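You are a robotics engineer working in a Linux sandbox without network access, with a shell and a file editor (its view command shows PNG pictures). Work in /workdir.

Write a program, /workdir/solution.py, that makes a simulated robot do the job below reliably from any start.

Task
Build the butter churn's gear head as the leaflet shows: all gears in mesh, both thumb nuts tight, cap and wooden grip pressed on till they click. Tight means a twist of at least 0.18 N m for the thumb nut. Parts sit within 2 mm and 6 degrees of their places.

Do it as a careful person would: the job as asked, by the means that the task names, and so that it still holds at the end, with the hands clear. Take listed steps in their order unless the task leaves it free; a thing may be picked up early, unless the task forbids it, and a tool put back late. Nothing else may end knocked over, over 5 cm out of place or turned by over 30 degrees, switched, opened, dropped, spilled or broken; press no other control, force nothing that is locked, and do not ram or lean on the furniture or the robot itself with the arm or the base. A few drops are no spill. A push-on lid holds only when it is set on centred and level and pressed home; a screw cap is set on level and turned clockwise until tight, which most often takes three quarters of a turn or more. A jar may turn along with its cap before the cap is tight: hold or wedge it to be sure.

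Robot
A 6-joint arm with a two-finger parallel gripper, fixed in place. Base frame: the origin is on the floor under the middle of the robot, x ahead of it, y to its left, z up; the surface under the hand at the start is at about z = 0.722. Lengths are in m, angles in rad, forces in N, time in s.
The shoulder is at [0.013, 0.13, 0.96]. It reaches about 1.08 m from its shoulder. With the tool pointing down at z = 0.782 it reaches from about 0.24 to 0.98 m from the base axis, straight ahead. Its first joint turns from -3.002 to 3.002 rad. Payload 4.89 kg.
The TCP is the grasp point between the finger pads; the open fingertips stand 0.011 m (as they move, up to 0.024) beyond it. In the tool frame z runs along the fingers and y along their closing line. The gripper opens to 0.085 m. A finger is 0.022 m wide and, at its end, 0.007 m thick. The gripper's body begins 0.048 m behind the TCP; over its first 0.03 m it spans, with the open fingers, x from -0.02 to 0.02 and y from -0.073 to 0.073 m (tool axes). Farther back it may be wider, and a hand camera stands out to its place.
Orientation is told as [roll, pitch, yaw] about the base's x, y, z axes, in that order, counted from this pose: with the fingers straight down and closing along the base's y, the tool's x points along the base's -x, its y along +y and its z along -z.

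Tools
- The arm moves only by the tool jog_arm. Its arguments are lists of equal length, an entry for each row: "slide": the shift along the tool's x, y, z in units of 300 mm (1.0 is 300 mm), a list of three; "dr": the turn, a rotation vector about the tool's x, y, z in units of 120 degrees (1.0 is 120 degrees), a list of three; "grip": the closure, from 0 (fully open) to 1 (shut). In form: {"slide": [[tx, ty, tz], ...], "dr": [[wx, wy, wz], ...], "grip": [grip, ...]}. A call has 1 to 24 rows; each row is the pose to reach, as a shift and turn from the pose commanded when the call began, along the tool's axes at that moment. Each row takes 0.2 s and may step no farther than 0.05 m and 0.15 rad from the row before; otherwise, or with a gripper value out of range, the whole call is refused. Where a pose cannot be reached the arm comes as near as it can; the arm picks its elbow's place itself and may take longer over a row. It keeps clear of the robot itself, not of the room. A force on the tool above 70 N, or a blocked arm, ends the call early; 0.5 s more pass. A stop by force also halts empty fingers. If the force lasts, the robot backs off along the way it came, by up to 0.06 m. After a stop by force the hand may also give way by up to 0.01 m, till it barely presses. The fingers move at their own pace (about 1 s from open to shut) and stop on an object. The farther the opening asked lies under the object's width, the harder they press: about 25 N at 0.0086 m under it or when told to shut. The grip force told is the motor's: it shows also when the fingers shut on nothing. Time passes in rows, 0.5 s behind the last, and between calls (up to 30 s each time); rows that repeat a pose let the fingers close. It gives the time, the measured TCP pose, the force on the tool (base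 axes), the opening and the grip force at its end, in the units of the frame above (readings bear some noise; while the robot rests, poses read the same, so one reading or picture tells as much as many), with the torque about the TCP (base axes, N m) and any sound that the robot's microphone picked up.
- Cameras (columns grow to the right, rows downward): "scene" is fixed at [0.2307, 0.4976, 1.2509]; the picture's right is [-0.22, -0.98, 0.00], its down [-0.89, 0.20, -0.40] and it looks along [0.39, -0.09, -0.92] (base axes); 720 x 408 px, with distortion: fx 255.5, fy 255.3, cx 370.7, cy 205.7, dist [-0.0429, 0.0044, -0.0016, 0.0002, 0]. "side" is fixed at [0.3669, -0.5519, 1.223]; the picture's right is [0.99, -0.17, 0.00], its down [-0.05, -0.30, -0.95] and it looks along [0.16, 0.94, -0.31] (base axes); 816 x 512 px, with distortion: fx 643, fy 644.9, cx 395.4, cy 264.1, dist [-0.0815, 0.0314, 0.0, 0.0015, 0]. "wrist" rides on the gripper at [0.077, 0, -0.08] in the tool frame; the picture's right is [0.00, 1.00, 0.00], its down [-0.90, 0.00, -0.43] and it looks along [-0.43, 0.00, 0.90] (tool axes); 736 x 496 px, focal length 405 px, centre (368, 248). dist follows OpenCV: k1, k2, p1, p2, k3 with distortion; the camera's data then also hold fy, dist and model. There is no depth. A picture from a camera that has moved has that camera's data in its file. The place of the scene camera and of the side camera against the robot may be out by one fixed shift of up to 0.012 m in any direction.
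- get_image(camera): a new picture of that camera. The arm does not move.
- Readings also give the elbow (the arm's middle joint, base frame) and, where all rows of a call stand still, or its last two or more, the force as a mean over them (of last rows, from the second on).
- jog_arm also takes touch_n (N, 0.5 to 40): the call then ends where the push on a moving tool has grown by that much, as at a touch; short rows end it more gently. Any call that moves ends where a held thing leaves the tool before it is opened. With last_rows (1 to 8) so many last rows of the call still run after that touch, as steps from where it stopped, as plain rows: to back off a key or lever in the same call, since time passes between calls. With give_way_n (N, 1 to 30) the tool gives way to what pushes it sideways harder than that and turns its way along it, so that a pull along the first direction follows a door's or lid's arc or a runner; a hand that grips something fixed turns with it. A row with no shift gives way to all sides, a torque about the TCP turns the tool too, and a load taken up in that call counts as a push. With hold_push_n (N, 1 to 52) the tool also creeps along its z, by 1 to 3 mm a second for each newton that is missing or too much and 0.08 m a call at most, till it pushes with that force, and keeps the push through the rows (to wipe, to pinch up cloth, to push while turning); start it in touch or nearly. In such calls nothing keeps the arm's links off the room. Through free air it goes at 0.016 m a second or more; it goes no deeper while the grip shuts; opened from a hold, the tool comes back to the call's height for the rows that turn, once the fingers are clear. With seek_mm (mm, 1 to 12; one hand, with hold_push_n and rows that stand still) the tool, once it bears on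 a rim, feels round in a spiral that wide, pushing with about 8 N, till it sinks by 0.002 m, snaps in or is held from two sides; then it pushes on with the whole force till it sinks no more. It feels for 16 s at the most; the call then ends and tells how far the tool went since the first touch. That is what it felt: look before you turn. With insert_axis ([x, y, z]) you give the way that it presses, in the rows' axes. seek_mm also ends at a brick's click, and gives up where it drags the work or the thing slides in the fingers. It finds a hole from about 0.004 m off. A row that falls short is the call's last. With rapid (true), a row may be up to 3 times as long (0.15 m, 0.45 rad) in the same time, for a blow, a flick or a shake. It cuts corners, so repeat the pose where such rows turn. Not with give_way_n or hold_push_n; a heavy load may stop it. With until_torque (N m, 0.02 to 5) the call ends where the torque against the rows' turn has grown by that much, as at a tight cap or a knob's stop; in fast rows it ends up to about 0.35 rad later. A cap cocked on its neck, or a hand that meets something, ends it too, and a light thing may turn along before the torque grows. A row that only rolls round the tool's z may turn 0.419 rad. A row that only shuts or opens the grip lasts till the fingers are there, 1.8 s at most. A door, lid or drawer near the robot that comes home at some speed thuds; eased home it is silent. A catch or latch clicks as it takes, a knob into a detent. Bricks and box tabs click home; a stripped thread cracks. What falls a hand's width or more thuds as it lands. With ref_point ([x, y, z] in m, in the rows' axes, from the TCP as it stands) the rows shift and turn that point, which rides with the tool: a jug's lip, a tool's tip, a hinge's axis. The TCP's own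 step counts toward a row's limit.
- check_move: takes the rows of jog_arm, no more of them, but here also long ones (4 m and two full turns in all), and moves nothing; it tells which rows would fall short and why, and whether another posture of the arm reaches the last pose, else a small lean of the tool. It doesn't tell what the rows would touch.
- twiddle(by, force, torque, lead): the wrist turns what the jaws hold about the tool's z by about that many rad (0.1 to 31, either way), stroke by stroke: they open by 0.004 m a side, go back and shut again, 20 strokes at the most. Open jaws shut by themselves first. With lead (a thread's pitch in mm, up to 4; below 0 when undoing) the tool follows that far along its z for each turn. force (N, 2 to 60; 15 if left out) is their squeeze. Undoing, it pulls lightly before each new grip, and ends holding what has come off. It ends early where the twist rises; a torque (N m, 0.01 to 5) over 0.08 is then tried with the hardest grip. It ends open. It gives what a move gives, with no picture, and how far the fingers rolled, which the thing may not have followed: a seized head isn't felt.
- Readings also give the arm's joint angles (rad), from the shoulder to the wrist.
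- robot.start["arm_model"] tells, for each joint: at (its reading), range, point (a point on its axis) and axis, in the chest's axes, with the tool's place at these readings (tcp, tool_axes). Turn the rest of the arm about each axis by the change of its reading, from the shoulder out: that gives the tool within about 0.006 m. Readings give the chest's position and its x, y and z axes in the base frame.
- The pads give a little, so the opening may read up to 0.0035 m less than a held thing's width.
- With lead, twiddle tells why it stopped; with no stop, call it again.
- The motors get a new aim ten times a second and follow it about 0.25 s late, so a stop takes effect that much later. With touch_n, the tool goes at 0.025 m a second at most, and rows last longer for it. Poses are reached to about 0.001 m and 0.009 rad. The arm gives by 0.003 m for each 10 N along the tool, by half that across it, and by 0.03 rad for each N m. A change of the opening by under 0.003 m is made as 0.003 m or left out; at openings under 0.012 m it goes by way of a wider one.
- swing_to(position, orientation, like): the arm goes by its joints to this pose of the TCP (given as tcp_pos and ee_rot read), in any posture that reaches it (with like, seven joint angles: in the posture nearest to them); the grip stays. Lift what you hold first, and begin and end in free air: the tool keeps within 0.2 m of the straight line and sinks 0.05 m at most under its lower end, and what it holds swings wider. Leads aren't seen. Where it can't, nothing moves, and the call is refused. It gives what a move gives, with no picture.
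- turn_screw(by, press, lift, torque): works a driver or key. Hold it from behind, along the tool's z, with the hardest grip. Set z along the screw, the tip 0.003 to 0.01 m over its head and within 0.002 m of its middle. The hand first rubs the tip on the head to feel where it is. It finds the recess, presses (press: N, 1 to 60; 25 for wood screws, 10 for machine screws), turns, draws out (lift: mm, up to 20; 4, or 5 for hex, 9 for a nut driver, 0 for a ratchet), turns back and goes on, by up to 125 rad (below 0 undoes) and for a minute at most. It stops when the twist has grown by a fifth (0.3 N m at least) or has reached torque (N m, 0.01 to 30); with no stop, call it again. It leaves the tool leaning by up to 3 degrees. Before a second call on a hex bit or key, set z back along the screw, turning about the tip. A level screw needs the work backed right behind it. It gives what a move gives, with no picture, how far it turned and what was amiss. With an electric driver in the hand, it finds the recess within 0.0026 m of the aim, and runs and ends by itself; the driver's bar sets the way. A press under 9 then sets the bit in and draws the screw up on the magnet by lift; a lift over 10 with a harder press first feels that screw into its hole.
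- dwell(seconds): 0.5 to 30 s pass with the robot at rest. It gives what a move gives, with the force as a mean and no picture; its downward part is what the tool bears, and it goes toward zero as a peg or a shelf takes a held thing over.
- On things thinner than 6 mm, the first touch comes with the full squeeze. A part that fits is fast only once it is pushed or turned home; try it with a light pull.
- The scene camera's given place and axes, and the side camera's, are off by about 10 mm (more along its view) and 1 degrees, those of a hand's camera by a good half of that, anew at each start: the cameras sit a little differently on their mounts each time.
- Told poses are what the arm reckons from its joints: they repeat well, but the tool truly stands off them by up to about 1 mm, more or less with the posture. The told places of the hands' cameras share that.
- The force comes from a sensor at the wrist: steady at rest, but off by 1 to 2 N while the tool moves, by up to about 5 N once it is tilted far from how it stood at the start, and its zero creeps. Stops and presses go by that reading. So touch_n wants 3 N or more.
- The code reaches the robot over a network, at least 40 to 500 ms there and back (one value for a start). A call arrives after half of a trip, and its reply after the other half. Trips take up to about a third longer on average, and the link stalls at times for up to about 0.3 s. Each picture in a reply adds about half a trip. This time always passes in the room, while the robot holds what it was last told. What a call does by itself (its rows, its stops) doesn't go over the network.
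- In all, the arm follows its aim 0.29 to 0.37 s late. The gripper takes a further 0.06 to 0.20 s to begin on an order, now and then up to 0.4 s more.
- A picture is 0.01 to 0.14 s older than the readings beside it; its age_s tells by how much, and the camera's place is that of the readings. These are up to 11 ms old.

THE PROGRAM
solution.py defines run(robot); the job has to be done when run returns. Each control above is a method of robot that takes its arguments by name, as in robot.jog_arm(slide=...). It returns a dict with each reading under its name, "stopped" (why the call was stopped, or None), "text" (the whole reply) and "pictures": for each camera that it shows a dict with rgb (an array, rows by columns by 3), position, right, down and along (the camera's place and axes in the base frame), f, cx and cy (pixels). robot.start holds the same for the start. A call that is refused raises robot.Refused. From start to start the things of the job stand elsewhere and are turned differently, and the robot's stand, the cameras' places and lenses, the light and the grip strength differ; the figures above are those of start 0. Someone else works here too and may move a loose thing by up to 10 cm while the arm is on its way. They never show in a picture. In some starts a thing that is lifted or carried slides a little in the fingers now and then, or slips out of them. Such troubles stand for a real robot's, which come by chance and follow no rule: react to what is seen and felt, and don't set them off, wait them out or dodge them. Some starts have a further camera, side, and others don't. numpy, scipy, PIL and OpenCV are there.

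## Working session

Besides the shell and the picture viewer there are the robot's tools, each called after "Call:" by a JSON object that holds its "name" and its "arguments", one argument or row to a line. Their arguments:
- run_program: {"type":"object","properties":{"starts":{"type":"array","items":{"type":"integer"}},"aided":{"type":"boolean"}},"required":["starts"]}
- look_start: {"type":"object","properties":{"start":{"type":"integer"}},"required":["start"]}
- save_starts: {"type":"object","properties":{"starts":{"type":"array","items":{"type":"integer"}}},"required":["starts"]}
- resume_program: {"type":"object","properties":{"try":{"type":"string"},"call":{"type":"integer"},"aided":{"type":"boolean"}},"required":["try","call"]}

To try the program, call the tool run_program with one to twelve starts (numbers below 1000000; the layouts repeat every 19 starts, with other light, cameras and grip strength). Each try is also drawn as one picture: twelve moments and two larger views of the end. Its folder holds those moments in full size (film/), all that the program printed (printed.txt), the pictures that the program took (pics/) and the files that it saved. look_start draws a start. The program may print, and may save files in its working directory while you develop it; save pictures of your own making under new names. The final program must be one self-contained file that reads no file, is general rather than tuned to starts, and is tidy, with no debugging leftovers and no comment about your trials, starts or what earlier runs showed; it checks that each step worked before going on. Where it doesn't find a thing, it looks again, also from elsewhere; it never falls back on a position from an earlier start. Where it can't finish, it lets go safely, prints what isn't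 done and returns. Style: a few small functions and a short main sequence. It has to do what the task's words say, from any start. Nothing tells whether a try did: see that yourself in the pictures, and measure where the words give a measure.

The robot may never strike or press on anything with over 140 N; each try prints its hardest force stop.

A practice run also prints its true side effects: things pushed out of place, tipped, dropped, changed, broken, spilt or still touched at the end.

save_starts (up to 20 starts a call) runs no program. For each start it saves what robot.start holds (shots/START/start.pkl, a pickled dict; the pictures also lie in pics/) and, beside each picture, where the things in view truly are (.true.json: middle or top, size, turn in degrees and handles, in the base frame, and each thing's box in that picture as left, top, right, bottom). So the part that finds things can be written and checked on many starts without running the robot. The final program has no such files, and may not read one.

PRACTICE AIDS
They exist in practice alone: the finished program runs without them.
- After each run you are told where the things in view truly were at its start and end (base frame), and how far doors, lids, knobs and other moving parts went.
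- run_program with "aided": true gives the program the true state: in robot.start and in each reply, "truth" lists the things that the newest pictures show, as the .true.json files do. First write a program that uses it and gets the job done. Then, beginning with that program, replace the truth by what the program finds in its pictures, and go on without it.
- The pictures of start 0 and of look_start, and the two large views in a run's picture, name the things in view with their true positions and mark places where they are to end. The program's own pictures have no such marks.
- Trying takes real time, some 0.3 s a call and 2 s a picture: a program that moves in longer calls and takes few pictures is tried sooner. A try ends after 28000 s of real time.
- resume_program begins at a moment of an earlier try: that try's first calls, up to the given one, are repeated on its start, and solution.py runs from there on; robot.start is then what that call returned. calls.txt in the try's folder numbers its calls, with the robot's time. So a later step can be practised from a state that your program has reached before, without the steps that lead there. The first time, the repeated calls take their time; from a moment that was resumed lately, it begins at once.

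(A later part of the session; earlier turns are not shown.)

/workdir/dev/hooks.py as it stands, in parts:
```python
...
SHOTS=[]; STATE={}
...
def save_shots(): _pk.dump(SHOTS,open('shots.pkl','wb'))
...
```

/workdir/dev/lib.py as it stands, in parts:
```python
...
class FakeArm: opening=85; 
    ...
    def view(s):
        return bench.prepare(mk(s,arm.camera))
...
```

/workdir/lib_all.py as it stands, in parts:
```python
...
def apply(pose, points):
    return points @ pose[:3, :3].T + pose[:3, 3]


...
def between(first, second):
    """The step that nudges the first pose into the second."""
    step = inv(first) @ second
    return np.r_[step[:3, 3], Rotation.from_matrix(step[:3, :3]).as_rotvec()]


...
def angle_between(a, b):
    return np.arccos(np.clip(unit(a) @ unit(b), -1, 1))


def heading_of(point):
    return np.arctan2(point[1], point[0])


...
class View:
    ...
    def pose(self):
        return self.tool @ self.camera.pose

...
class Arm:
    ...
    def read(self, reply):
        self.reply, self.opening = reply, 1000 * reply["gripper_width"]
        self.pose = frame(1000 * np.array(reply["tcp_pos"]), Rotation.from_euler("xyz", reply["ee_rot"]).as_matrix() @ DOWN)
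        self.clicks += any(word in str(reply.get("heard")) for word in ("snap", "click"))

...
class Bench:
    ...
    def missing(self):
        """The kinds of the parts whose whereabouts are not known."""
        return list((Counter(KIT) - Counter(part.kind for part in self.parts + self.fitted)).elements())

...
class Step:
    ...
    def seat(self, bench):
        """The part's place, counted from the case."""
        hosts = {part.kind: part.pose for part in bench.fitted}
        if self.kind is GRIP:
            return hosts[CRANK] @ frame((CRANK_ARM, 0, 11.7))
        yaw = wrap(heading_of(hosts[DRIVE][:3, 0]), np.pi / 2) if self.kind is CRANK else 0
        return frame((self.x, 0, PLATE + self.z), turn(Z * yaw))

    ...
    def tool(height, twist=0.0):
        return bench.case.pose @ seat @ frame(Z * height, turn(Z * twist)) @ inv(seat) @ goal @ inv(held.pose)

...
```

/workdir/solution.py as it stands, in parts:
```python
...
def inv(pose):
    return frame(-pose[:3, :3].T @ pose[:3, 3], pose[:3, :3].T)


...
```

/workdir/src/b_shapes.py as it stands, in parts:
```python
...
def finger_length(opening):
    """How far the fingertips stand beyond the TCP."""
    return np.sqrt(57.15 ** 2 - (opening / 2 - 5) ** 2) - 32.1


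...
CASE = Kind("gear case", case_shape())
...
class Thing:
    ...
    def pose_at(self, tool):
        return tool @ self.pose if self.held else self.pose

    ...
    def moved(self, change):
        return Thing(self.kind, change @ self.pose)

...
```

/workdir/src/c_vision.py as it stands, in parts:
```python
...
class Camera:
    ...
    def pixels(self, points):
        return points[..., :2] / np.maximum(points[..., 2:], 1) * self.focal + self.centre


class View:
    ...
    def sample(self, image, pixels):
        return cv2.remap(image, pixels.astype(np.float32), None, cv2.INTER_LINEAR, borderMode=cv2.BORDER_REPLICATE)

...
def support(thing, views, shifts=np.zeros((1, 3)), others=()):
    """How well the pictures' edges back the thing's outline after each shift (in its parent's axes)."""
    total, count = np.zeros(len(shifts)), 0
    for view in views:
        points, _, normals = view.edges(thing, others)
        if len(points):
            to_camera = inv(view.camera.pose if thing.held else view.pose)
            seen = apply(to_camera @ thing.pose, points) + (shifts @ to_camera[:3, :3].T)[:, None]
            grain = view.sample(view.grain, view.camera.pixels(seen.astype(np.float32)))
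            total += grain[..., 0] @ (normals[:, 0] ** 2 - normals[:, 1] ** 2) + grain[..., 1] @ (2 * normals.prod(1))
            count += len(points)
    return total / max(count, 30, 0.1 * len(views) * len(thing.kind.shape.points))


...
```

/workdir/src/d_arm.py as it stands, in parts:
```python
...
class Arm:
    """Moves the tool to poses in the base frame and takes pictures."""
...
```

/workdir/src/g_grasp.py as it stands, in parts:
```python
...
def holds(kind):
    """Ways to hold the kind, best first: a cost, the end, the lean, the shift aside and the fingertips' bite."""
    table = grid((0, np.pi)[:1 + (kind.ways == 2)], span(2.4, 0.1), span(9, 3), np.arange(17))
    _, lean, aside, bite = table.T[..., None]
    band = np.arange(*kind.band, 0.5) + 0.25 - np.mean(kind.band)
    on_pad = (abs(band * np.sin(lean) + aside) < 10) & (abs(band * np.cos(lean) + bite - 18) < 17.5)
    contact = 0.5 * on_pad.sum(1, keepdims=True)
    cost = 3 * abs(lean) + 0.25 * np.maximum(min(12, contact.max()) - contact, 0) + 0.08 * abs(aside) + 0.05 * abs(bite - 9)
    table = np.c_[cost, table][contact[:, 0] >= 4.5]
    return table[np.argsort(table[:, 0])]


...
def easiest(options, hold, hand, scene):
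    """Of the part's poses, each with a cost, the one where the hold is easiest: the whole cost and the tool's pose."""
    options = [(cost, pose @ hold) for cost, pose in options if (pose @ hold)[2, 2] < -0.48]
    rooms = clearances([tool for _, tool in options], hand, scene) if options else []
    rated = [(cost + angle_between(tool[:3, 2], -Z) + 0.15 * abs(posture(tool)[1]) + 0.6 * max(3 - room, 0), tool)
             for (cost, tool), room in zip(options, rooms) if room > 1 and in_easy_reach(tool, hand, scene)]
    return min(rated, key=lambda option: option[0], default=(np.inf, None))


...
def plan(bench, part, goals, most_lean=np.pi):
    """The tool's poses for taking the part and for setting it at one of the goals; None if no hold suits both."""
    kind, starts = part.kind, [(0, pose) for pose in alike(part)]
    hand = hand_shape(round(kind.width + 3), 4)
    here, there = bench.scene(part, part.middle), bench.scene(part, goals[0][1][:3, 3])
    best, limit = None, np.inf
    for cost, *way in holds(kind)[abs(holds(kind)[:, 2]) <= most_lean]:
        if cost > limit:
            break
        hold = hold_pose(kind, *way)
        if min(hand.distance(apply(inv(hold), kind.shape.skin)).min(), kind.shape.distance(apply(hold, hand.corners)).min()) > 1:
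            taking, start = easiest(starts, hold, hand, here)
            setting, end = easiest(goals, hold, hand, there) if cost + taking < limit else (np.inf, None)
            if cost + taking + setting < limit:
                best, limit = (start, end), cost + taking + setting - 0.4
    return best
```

```bash
cd /workdir && python - <<'E'
p='src/g_grasp.py'; s=open(p).read()
s=s.replace("cost = 3 * abs(lean) +","cost = abs(lean) +").replace("cost + angle_between(tool[:3, 2], -Z) +","cost + 2 * angle_between(tool[:3, 2], -Z) ** 2 +")
s=s.replace("0.25 * np.maximum(min(12, contact.max()) - contact, 0) + 0.08 * abs(aside) + 0.05 * abs(bite - 9)","0.15 * np.maximum(min(12, contact.max()) - contact, 0) + 0.06 * abs(aside) + 0.03 * abs(bite - 9)")
s=s.replace("0.6 * max(3 - room, 0)","0.3 * max(3 - room, 0)").replace("setting - 0.4","setting - 0.25")
open(p,'w').write(s)
E
cat > dev/log.py <<'E'

# ======== dev log
_LOG=[]
def log(*a):
    with open('log.txt','a') as f: f.write('%6.1f '%STATE.get('t',0)+' '.join(str(x) for x in a).replace('np.float64','')+'\n')
def _tr(kind,c):
    m=[t for t in STATE.get('truth') or [] if t['name']==kind.name]
    if not m: return ''
    t=min(m,key=lambda t:np.linalg.norm(1000*np.array(t['centre'])-c)); return 'ERR %s truetilt %d yaw %d'%(np.round(c-1000*np.array(t['centre']),1),t['tilt'],t['yaw'])
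def _desc(th,tool=None):
    p=th.pose_at(tool); c=apply(p,th.kind.middle); return '%s %s tilt %.1f yaw %.0f %s'%(th.kind.name,np.round(c,1),np.degrees(angle_between(p[:3,2],Z)),np.degrees(heading_of(p[:3,0])),_tr(th.kind,c))
_read=Arm.read
def _read2(self,r):
    _read(self,r); STATE['t']=r['time']; STATE['n']=STATE.get('n',-1)+1
    if r.get('stopped') or r.get('heard'): log('   STOP call',STATE['n']+STATE.get('calls',0),(r['stopped'] or '')[:110],r.get('heard') or '','p',self.pose[:3,3],'F',np.array(r['ft_force']),'w %.1f'%self.opening)
Arm.read=_read2
def _wrap(name,after,before=None):
    f=globals()[name]
    def g(*a,**k):
        st=before(*a,**k) if before else None
        try: r=f(*a,**k)
        except Trouble as e:
            if not getattr(e,'seen',0): log('TROUBLE in',name,e); e.seen=1
            raise
        after(st,r,*a,**k); return r
    globals()[name]=g
_deg=np.array([1,1,1,57.3,57.3,57.3])
def _store(bench,step):
    _pk.dump(dict(board=bench.board.pose,case=bench.case.pose,cam=bench.arm.camera.pose,told=bench.arm.camera.told,parts=[(p.kind.name,p.pose) for p in bench.parts],fitted=[(p.kind.name,p.pose) for p in bench.fitted],aim=bench.arm.aim,closure=bench.arm.closure,grey=bench.grey),open('state_%d.pkl'%(STATE['n']+STATE.get('calls',0)),'wb'))
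    log('=====',step.kind.name,step.x,'call',STATE['n']+STATE.get('calls',0),'shot',len(SHOTS),'cpu %.0f'%_time.process_time())
_wrap('install',lambda *a:save_shots(),_store)
_wrap('find_case',lambda st,r,b,v:log('case',_desc(b.case),between(b.arm.camera.told,b.arm.camera.pose)*_deg))
_wrap('survey',lambda st,r,b,*a:log('survey shot',len(SHOTS)))
_wrap('scan',lambda st,r,b,*a:log('scan missing',[k.name for k in st],'->',[k.name for k in b.missing()]) if len(st)<15 or b.missing() else None,lambda b,*a:b.missing())
_wrap('locate',lambda st,r,b,k:log('located',_desc(r[0]),'s %.2f'%support(*r)[0],'shot',len(SHOTS)))
_wrap('plan',lambda st,r,b,part,*a:log('plan',r and [round(np.degrees(angle_between(t[:3,2],-Z))) for t in r],r and 'tip %s'%apply(inv(part.pose)@r[0],Z*finger_length(part.kind.width))))
_wrap('reach_for',lambda st,r,b,part,*a:log('reached',between(st,part.pose)*_deg,_desc(part)),lambda b,part,*a:part.pose)
_wrap('take',lambda st,r,b,*a:log('took w %.1f'%b.arm.opening,'F',np.array(b.arm.reply['ft_force'])))
_wrap('measure_hold',lambda st,r,b,v:log(' hold',between(st,b.held.pose)*_deg,'s %.2f'%support(b.held,[v])[0],_desc(b.held,v.tool),'shot',len(SHOTS)),lambda b,v:b.held.pose)
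_wrap('measure_case',lambda st,r,b,*a:log(' case',between(st,b.case.pose)*_deg,'s %.2f'%r,_tr(CASE,apply(b.case.pose,CASE.middle))),lambda b,*a:b.case.pose)
_wrap('let_go',lambda *a:None,lambda b,w:log('let go F',np.array(b.arm.reply['ft_force']),'p',b.arm.pose[:3,3]))
_wrap('inspect',lambda st,r,b,step:log('inspect',r and between(step.seat(b),r.pose)*_deg,r and _desc(r.moved(b.case.pose)),'s %.2f'%STATE['sup'],'case',between(st,b.case.pose)*_deg,'shot',len(SHOTS)),lambda b,s:b.case.pose)
for _n in ('thread_on','tighten','press','swing_crank','fit'): _wrap(_n,lambda *a:None)
_support=support
def support(*a,**k):
    r=_support(*a,**k); STATE['sup']=r[0]; return r
_run=run
def run(robot):
    t0=_time.time()
    try: _run(robot)
    finally: save_shots(); log('end real %.0f cpu %.0f'%(_time.time()-t0,_time.process_time()))
E
./build dev/hooks.py dev/log.py; ./py -c "import solution"
```

```text
(no output)
```

Call:
{"name": "run_program", "arguments": {
  "starts": [8,7],
  "aided": true
}}

```text
start 8: the program crashed; ended at 43 s after 22 calls; force stops 0; side effects: none; picture: runs/020_start8/film.png
truly, at the start (base frame, m): gear case middle [0.502, 0.467, 0.781], turned -122.0 degrees; wide bush middle [0.675, 0.356, 0.737], turned -36.0 degrees; pinion middle [0.831, 0.097, 0.739], turned -149.0 degrees; collar middle [0.642, 0.198, 0.738], turned 24.0 degrees; pinion middle [0.753, 0.475, 0.739], turned 63.0 degrees; collar middle [0.651, 0.381, 0.738], turned -156.0 degrees; double gear middle [0.346, 0.607, 0.746], turned -10.0 degrees; drive gear middle [0.444, 0.75, 0.76], turned 62.0 degrees; pillar middle [0.795, 0.427, 0.747], turned -118.0 degrees; pillar middle [0.674, 0.539, 0.747], turned -44.0 degrees; bridge middle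 [0.83, 0.279, 0.746], turned -45.0 degrees; crank middle [0.238, 0.737, 0.749], turned 36.0 degrees; thumb nut middle [0.605, 0.269, 0.738], turned -154.0 degrees; thumb nut middle [0.579, 0.231, 0.73], turned 127.0 degrees; axle cap middle [0.232, 0.576, 0.73], turned 131.0 degrees; wooden grip middle [0.655, 0.462, 0.744], turned 158.0 degrees
truly, at the end (base frame, m): gear case middle [0.502, 0.467, 0.781], turned -122.0 degrees; wide bush middle [0.675, 0.356, 0.737], turned -36.0 degrees; pinion middle [0.831, 0.097, 0.739], turned -149.0 degrees; collar middle [0.642, 0.198, 0.738], turned 24.0 degrees; pinion middle [0.753, 0.475, 0.739], turned 63.0 degrees; collar middle [0.651, 0.381, 0.738], turned -156.0 degrees; double gear middle [0.346, 0.607, 0.746], turned -10.0 degrees; drive gear middle [0.444, 0.75, 0.76], turned 62.0 degrees; pillar middle [0.795, 0.427, 0.747], turned -118.0 degrees; pillar middle [0.674, 0.539, 0.747], turned -44.0 degrees; bridge middle [0.83, 0.279, 0.746], turned -45.0 degrees; crank middle [0.238, 0.737, 0.749], turned 36.0 degrees; thumb nut middle [0.605, 0.269, 0.738], turned -154.0 degrees; thumb nut middle [0.579, 0.231, 0.73], turned 127.0 degrees; axle cap middle [0.232, 0.576, 0.73], turned 131.0 degrees; wooden grip middle [0.655, 0.462, 0.744], turned 158.0 degrees
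Traceback (most recent call last):
  File "solution.py", line 1401, in run
    try: _run(robot)
         ~~~~^^^^^^^
  File "solution.py", line 1319, in run
    find_case(bench, find_board(bench))
    ~~~~~~~~~^^^^^^^^^^^^^^^^^^^^^^^^^^
  File "solution.py", line 1372, in g
    try: r=f(*a,**k)
           ~^^^^^^^^
  File "solution.py", line 821, in find_case
    if calibrate(bench.case, close) > 0.4:
       ~~~~~~~~~^^^^^^^^^^^^^^^^^^^
  File "solution.py", line 799, in calibrate
    slide(pads, views[::2], grid(span(14, 0.6), span(14, 0.6), span(24, 3)) @ [Y, np.cross(Y, sight), sight])
    ~~~~~^^^^^^^^^^^^^^^^^^^^^^^^^^^^^^^^^^^^^^^^^^^^^^^^^^^^^^^^^^^^^^^^^^^^^^^^^^^^^^^^^^^^^^^^^^^^^^^^^^^^
  File "solution.py", line 523, in slide
    scores = np.array([support(trial, views, shifts, others) for trial in trials])
                       ~~~~~~~^^^^^^^^^^^^^^^^^^^^^^^^^^^^^^
  File "solution.py", line 1397, in support
    r=_support(*a,**k); STATE['sup']=r[0]; return r
  File "solution.py", line 493, in support
    grain = view.sample(view.grain, view.camera.pixels(seen.astype(np.float32)))
  File "solution.py", line 411, in sample
    return cv2.remap(image, pixels.astype(np.float32), None, cv2.INTER_LINEAR, borderMode=cv2.BORDER_REPLICATE)
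           ~~~~~~~~~^^^^^^^^^^^^^^^^^^^^^^^^^^^^^^^^^^^^^^^^^^^^^^^^^^^^^^^^^^^^^^^^^^^^^^^^^^^^^^^^^^^^^^^^^^^
cv2.error: OpenCV(4.12.0) /io/opencv/modules/imgproc/src/imgwarp.cpp:1713: error: (-215:Assertion failed) dst.cols < SHRT_MAX && dst.rows < SHRT_MAX && src.cols < SHRT_MAX && src.rows < SHRT_MAX in function 'remap'

start 7: the program crashed; ended at 38 s after 22 calls; force stops 0; side effects: none; picture: runs/020_start7/film.png
truly, at the start (base frame, m): gear case middle [0.508, 0.414, 0.779], turned -158.0 degrees; wide bush middle [0.476, 0.673, 0.737], turned 56.0 degrees; pinion middle [0.95, 0.258, 0.739], turned -14.0 degrees; collar middle [0.879, 0.16, 0.738], turned -131.0 degrees; pinion middle [0.752, 0.489, 0.739], turned -154.0 degrees; collar middle [0.811, 0.21, 0.738], turned 149.0 degrees; double gear middle [0.366, 0.493, 0.746], turned 21.0 degrees; drive gear middle [0.432, 0.739, 0.76], turned -112.0 degrees; pillar middle [0.622, 0.349, 0.747], turned -35.0 degrees; pillar middle [0.646, 0.559, 0.747], turned 2.0 degrees; bridge middle [0.86, 0.262, 0.746], turned -44.0 degrees; crank middle [0.27, 0.717, 0.749], turned -125.0 degrees; thumb nut middle [0.854, 0.03, 0.738], turned -8.0 degrees; thumb nut middle [0.596, 0.291, 0.738], turned 94.0 degrees; axle cap middle [0.721, 0.43, 0.739], turned -69.0 degrees; wooden grip middle [0.224, 0.588, 0.741], turned -92.0 degrees
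truly, at the end (base frame, m): gear case middle [0.508, 0.414, 0.779], turned -158.0 degrees; wide bush middle [0.476, 0.673, 0.737], turned 56.0 degrees; pinion middle [0.95, 0.258, 0.739], turned -14.0 degrees; collar middle [0.879, 0.16, 0.738], turned -131.0 degrees; pinion middle [0.752, 0.489, 0.739], turned -154.0 degrees; collar middle [0.811, 0.21, 0.738], turned 149.0 degrees; double gear middle [0.366, 0.493, 0.746], turned 21.0 degrees; drive gear middle [0.432, 0.739, 0.76], turned -112.0 degrees; pillar middle [0.622, 0.349, 0.747], turned -35.0 degrees; pillar middle [0.646, 0.559, 0.747], turned 2.0 degrees; bridge middle [0.86, 0.262, 0.746], turned -44.0 degrees; crank middle [0.27, 0.717, 0.749], turned -125.0 degrees; thumb nut middle [0.854, 0.03, 0.738], turned -8.0 degrees; thumb nut middle [0.596, 0.291, 0.738], turned 94.0 degrees; axle cap middle [0.721, 0.43, 0.739], turned -69.0 degrees; wooden grip middle [0.224, 0.588, 0.741], turned -92.0 degrees
Traceback (most recent call last):
  File "solution.py", line 1401, in run
    try: _run(robot)
         ~~~~^^^^^^^
  File "solution.py", line 1319, in run
    find_case(bench, find_board(bench))
    ~~~~~~~~~^^^^^^^^^^^^^^^^^^^^^^^^^^
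  File "solution.py", line 1372, in g
    try: r=f(*a,**k)
           ~^^^^^^^^
  File "solution.py", line 821, in find_case
    if calibrate(bench.case, close) > 0.4:
       ~~~~~~~~~^^^^^^^^^^^^^^^^^^^
  File "solution.py", line 799, in calibrate
    slide(pads, views[::2], grid(span(14, 0.6), span(14, 0.6), span(24, 3)) @ [Y, np.cross(Y, sight), sight])
    ~~~~~^^^^^^^^^^^^^^^^^^^^^^^^^^^^^^^^^^^^^^^^^^^^^^^^^^^^^^^^^^^^^^^^^^^^^^^^^^^^^^^^^^^^^^^^^^^^^^^^^^^^
  File "solution.py", line 523, in slide
    scores = np.array([support(trial, views, shifts, others) for trial in trials])
                       ~~~~~~~^^^^^^^^^^^^^^^^^^^^^^^^^^^^^^
  File "solution.py", line 1397, in support
    r=_support(*a,**k); STATE['sup']=r[0]; return r
  File "solution.py", line 493, in support
    grain = view.sample(view.grain, view.camera.pixels(seen.astype(np.float32)))
  File "solution.py", line 411, in sample
    return cv2.remap(image, pixels.astype(np.float32), None, cv2.INTER_LINEAR, borderMode=cv2.BORDER_REPLICATE)
           ~~~~~~~~~^^^^^^^^^^^^^^^^^^^^^^^^^^^^^^^^^^^^^^^^^^^^^^^^^^^^^^^^^^^^^^^^^^^^^^^^^^^^^^^^^^^^^^^^^^^
cv2.error: OpenCV(4.12.0) /io/opencv/modules/imgproc/src/imgwarp.cpp:1713: error: (-215:Assertion failed) dst.cols < SHRT_MAX && dst.rows < SHRT_MAX && src.cols < SHRT_MAX && src.rows < SHRT_MAX in function 'remap'
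```

```bash
cd /workdir && python - <<'E'
p='src/c_vision.py'; s=open(p).read()
old=s[s.index("        if len(points):\n            to_camera = inv(view.camera.pose if"):s.index("    return total / max(count")]
new='''        to_camera, count = inv(view.camera.pose if thing.held else view.pose), count + len(points)
        for k in range(0, len(shifts) if len(points) else 0, 2000):
            seen = apply(to_camera @ thing.pose, points) + (shifts[k:k + 2000] @ to_camera[:3, :3].T)[:, None]
            grain = view.sample(view.grain, view.camera.pixels(seen.astype(np.float32)))
            total[k:k + 2000] += grain[..., 0] @ (normals ** 2 @ (1, -1)) + grain[..., 1] @ (2 * normals.prod(1))
'''
s=s.replace(old,new); open(p,'w').write(s)
E
wc -l src/*; grep -c "^def \|^class " src/*; grep -h "^def \|^class " src/* | sort | uniq -d; ./build dev/hooks.py dev/log.py; ./py -c "import solution"
```

```text
   97 src/a_geometry.py
  243 src/b_shapes.py
  187 src/c_vision.py
   88 src/d_arm.py
  227 src/e_bench.py
  159 src/f_parts.py
   64 src/g_grasp.py
  257 src/h_work.py
 1322 total
src/a_geometry.py:16
src/b_shapes.py:10
src/c_vision.py:8
src/d_arm.py:5
src/e_bench.py:13
src/f_parts.py:15
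src/g_grasp.py:7
src/h_work.py:17
```

Call:
{"name": "run_program", "arguments": {
  "starts": [8,7],
  "aided": true
}}

```text
start 8: the program ran to its end; ended at 1489 s after 544 calls; force stops 0; side effects: none; picture: runs/021_start8/film.png
truly, at the start (base frame, m): gear case middle [0.502, 0.467, 0.781], turned -122.0 degrees; wide bush middle [0.675, 0.356, 0.737], turned -36.0 degrees; pinion middle [0.831, 0.097, 0.739], turned -149.0 degrees; collar middle [0.642, 0.198, 0.738], turned 24.0 degrees; pinion middle [0.753, 0.475, 0.739], turned 63.0 degrees; collar middle [0.651, 0.381, 0.738], turned -156.0 degrees; double gear middle [0.346, 0.607, 0.746], turned -10.0 degrees; drive gear middle [0.444, 0.75, 0.76], turned 62.0 degrees; pillar middle [0.795, 0.427, 0.747], turned -118.0 degrees; pillar middle [0.674, 0.539, 0.747], turned -44.0 degrees; bridge middle [0.83, 0.279, 0.746], turned -45.0 degrees; crank middle [0.238, 0.737, 0.749], turned 36.0 degrees; thumb nut middle [0.605, 0.269, 0.738], turned -154.0 degrees; thumb nut middle [0.579, 0.231, 0.73], turned 127.0 degrees; axle cap middle [0.232, 0.576, 0.73], turned 131.0 degrees; wooden grip middle [0.655, 0.462, 0.744], turned 158.0 degrees
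truly, at the end (base frame, m): gear case middle [0.502, 0.469, 0.781], turned -122.0 degrees; wide bush middle [0.53, 0.514, 0.758], turned 4.0 degrees; pinion middle [0.464, 0.409, 0.76], turned -99.0 degrees; collar middle [0.464, 0.409, 0.776], turned 88.0 degrees; pinion middle [0.48, 0.435, 0.76], turned 111.0 degrees; collar middle [0.481, 0.435, 0.776], turned -133.0 degrees; double gear middle [0.503, 0.472, 0.767], turned -8.0 degrees; drive gear middle [0.53, 0.514, 0.792], turned 58.0 degrees; pillar middle [0.446, 0.381, 0.768], turned -78.0 degrees; pillar middle [0.558, 0.558, 0.768], turned -15.0 degrees; bridge middle [0.502, 0.47, 0.787], turned -122.0 degrees; crank middle [0.509, 0.479, 0.823], turned -122.0 degrees; thumb nut middle [0.558, 0.558, 0.797], turned -128.0 degrees; thumb nut middle [0.446, 0.38, 0.797], turned 130.0 degrees; axle cap middle [0.53, 0.514, 0.832], turned 138.0 degrees; wooden grip middle [0.485, 0.441, 0.837], turned 32.0 degrees
Trying again: the fingers missed the wide bush.

start 7: the program ran to its end; ended at 1460 s after 598 calls; force stops 0; side effects: none; picture: runs/021_start7/film.png
truly, at the start (base frame, m): gear case middle [0.508, 0.414, 0.779], turned -158.0 degrees; wide bush middle [0.476, 0.673, 0.737], turned 56.0 degrees; pinion middle [0.95, 0.258, 0.739], turned -14.0 degrees; collar middle [0.879, 0.16, 0.738], turned -131.0 degrees; pinion middle [0.752, 0.489, 0.739], turned -154.0 degrees; collar middle [0.811, 0.21, 0.738], turned 149.0 degrees; double gear middle [0.366, 0.493, 0.746], turned 21.0 degrees; drive gear middle [0.432, 0.739, 0.76], turned -112.0 degrees; pillar middle [0.622, 0.349, 0.747], turned -35.0 degrees; pillar middle [0.646, 0.559, 0.747],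 turned 2.0 degrees; bridge middle [0.86, 0.262, 0.746], turned -44.0 degrees; crank middle [0.27, 0.717, 0.749], turned -125.0 degrees; thumb nut middle [0.854, 0.03, 0.738], turned -8.0 degrees; thumb nut middle [0.596, 0.291, 0.738], turned 94.0 degrees; axle cap middle [0.721, 0.43, 0.739], turned -69.0 degrees; wooden grip middle [0.224, 0.588, 0.741], turned -92.0 degrees
truly, at the end (base frame, m): gear case middle [0.508, 0.414, 0.779], turned -158.0 degrees; wide bush middle [0.557, 0.434, 0.757], turned 31.0 degrees; pinion middle [0.442, 0.388, 0.757], turned 7.0 degrees; collar middle [0.442, 0.388, 0.773], turned -110.0 degrees; pinion middle [0.471, 0.4, 0.758], turned -155.0 degrees; collar middle [0.47, 0.399, 0.774], turned -158.0 degrees; double gear middle [0.511, 0.415, 0.766], turned -7.0 degrees; drive gear middle [0.557, 0.434, 0.791], turned -158.0 degrees; pillar middle [0.605, 0.453, 0.768], turned -28.0 degrees; pillar middle [0.41, 0.375, 0.764], turned -9.0 degrees; bridge middle [0.507, 0.414, 0.785], turned -158.0 degrees; crank middle [0.519, 0.417, 0.822], turned -158.0 degrees; thumb nut middle [0.41, 0.375, 0.793], turned 13.0 degrees; thumb nut middle [0.605, 0.453, 0.797], turned 86.0 degrees; axle cap middle [0.556, 0.433, 0.831], turned -76.0 degrees; wooden grip middle [0.477, 0.4, 0.835], turned -40.0 degrees
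```

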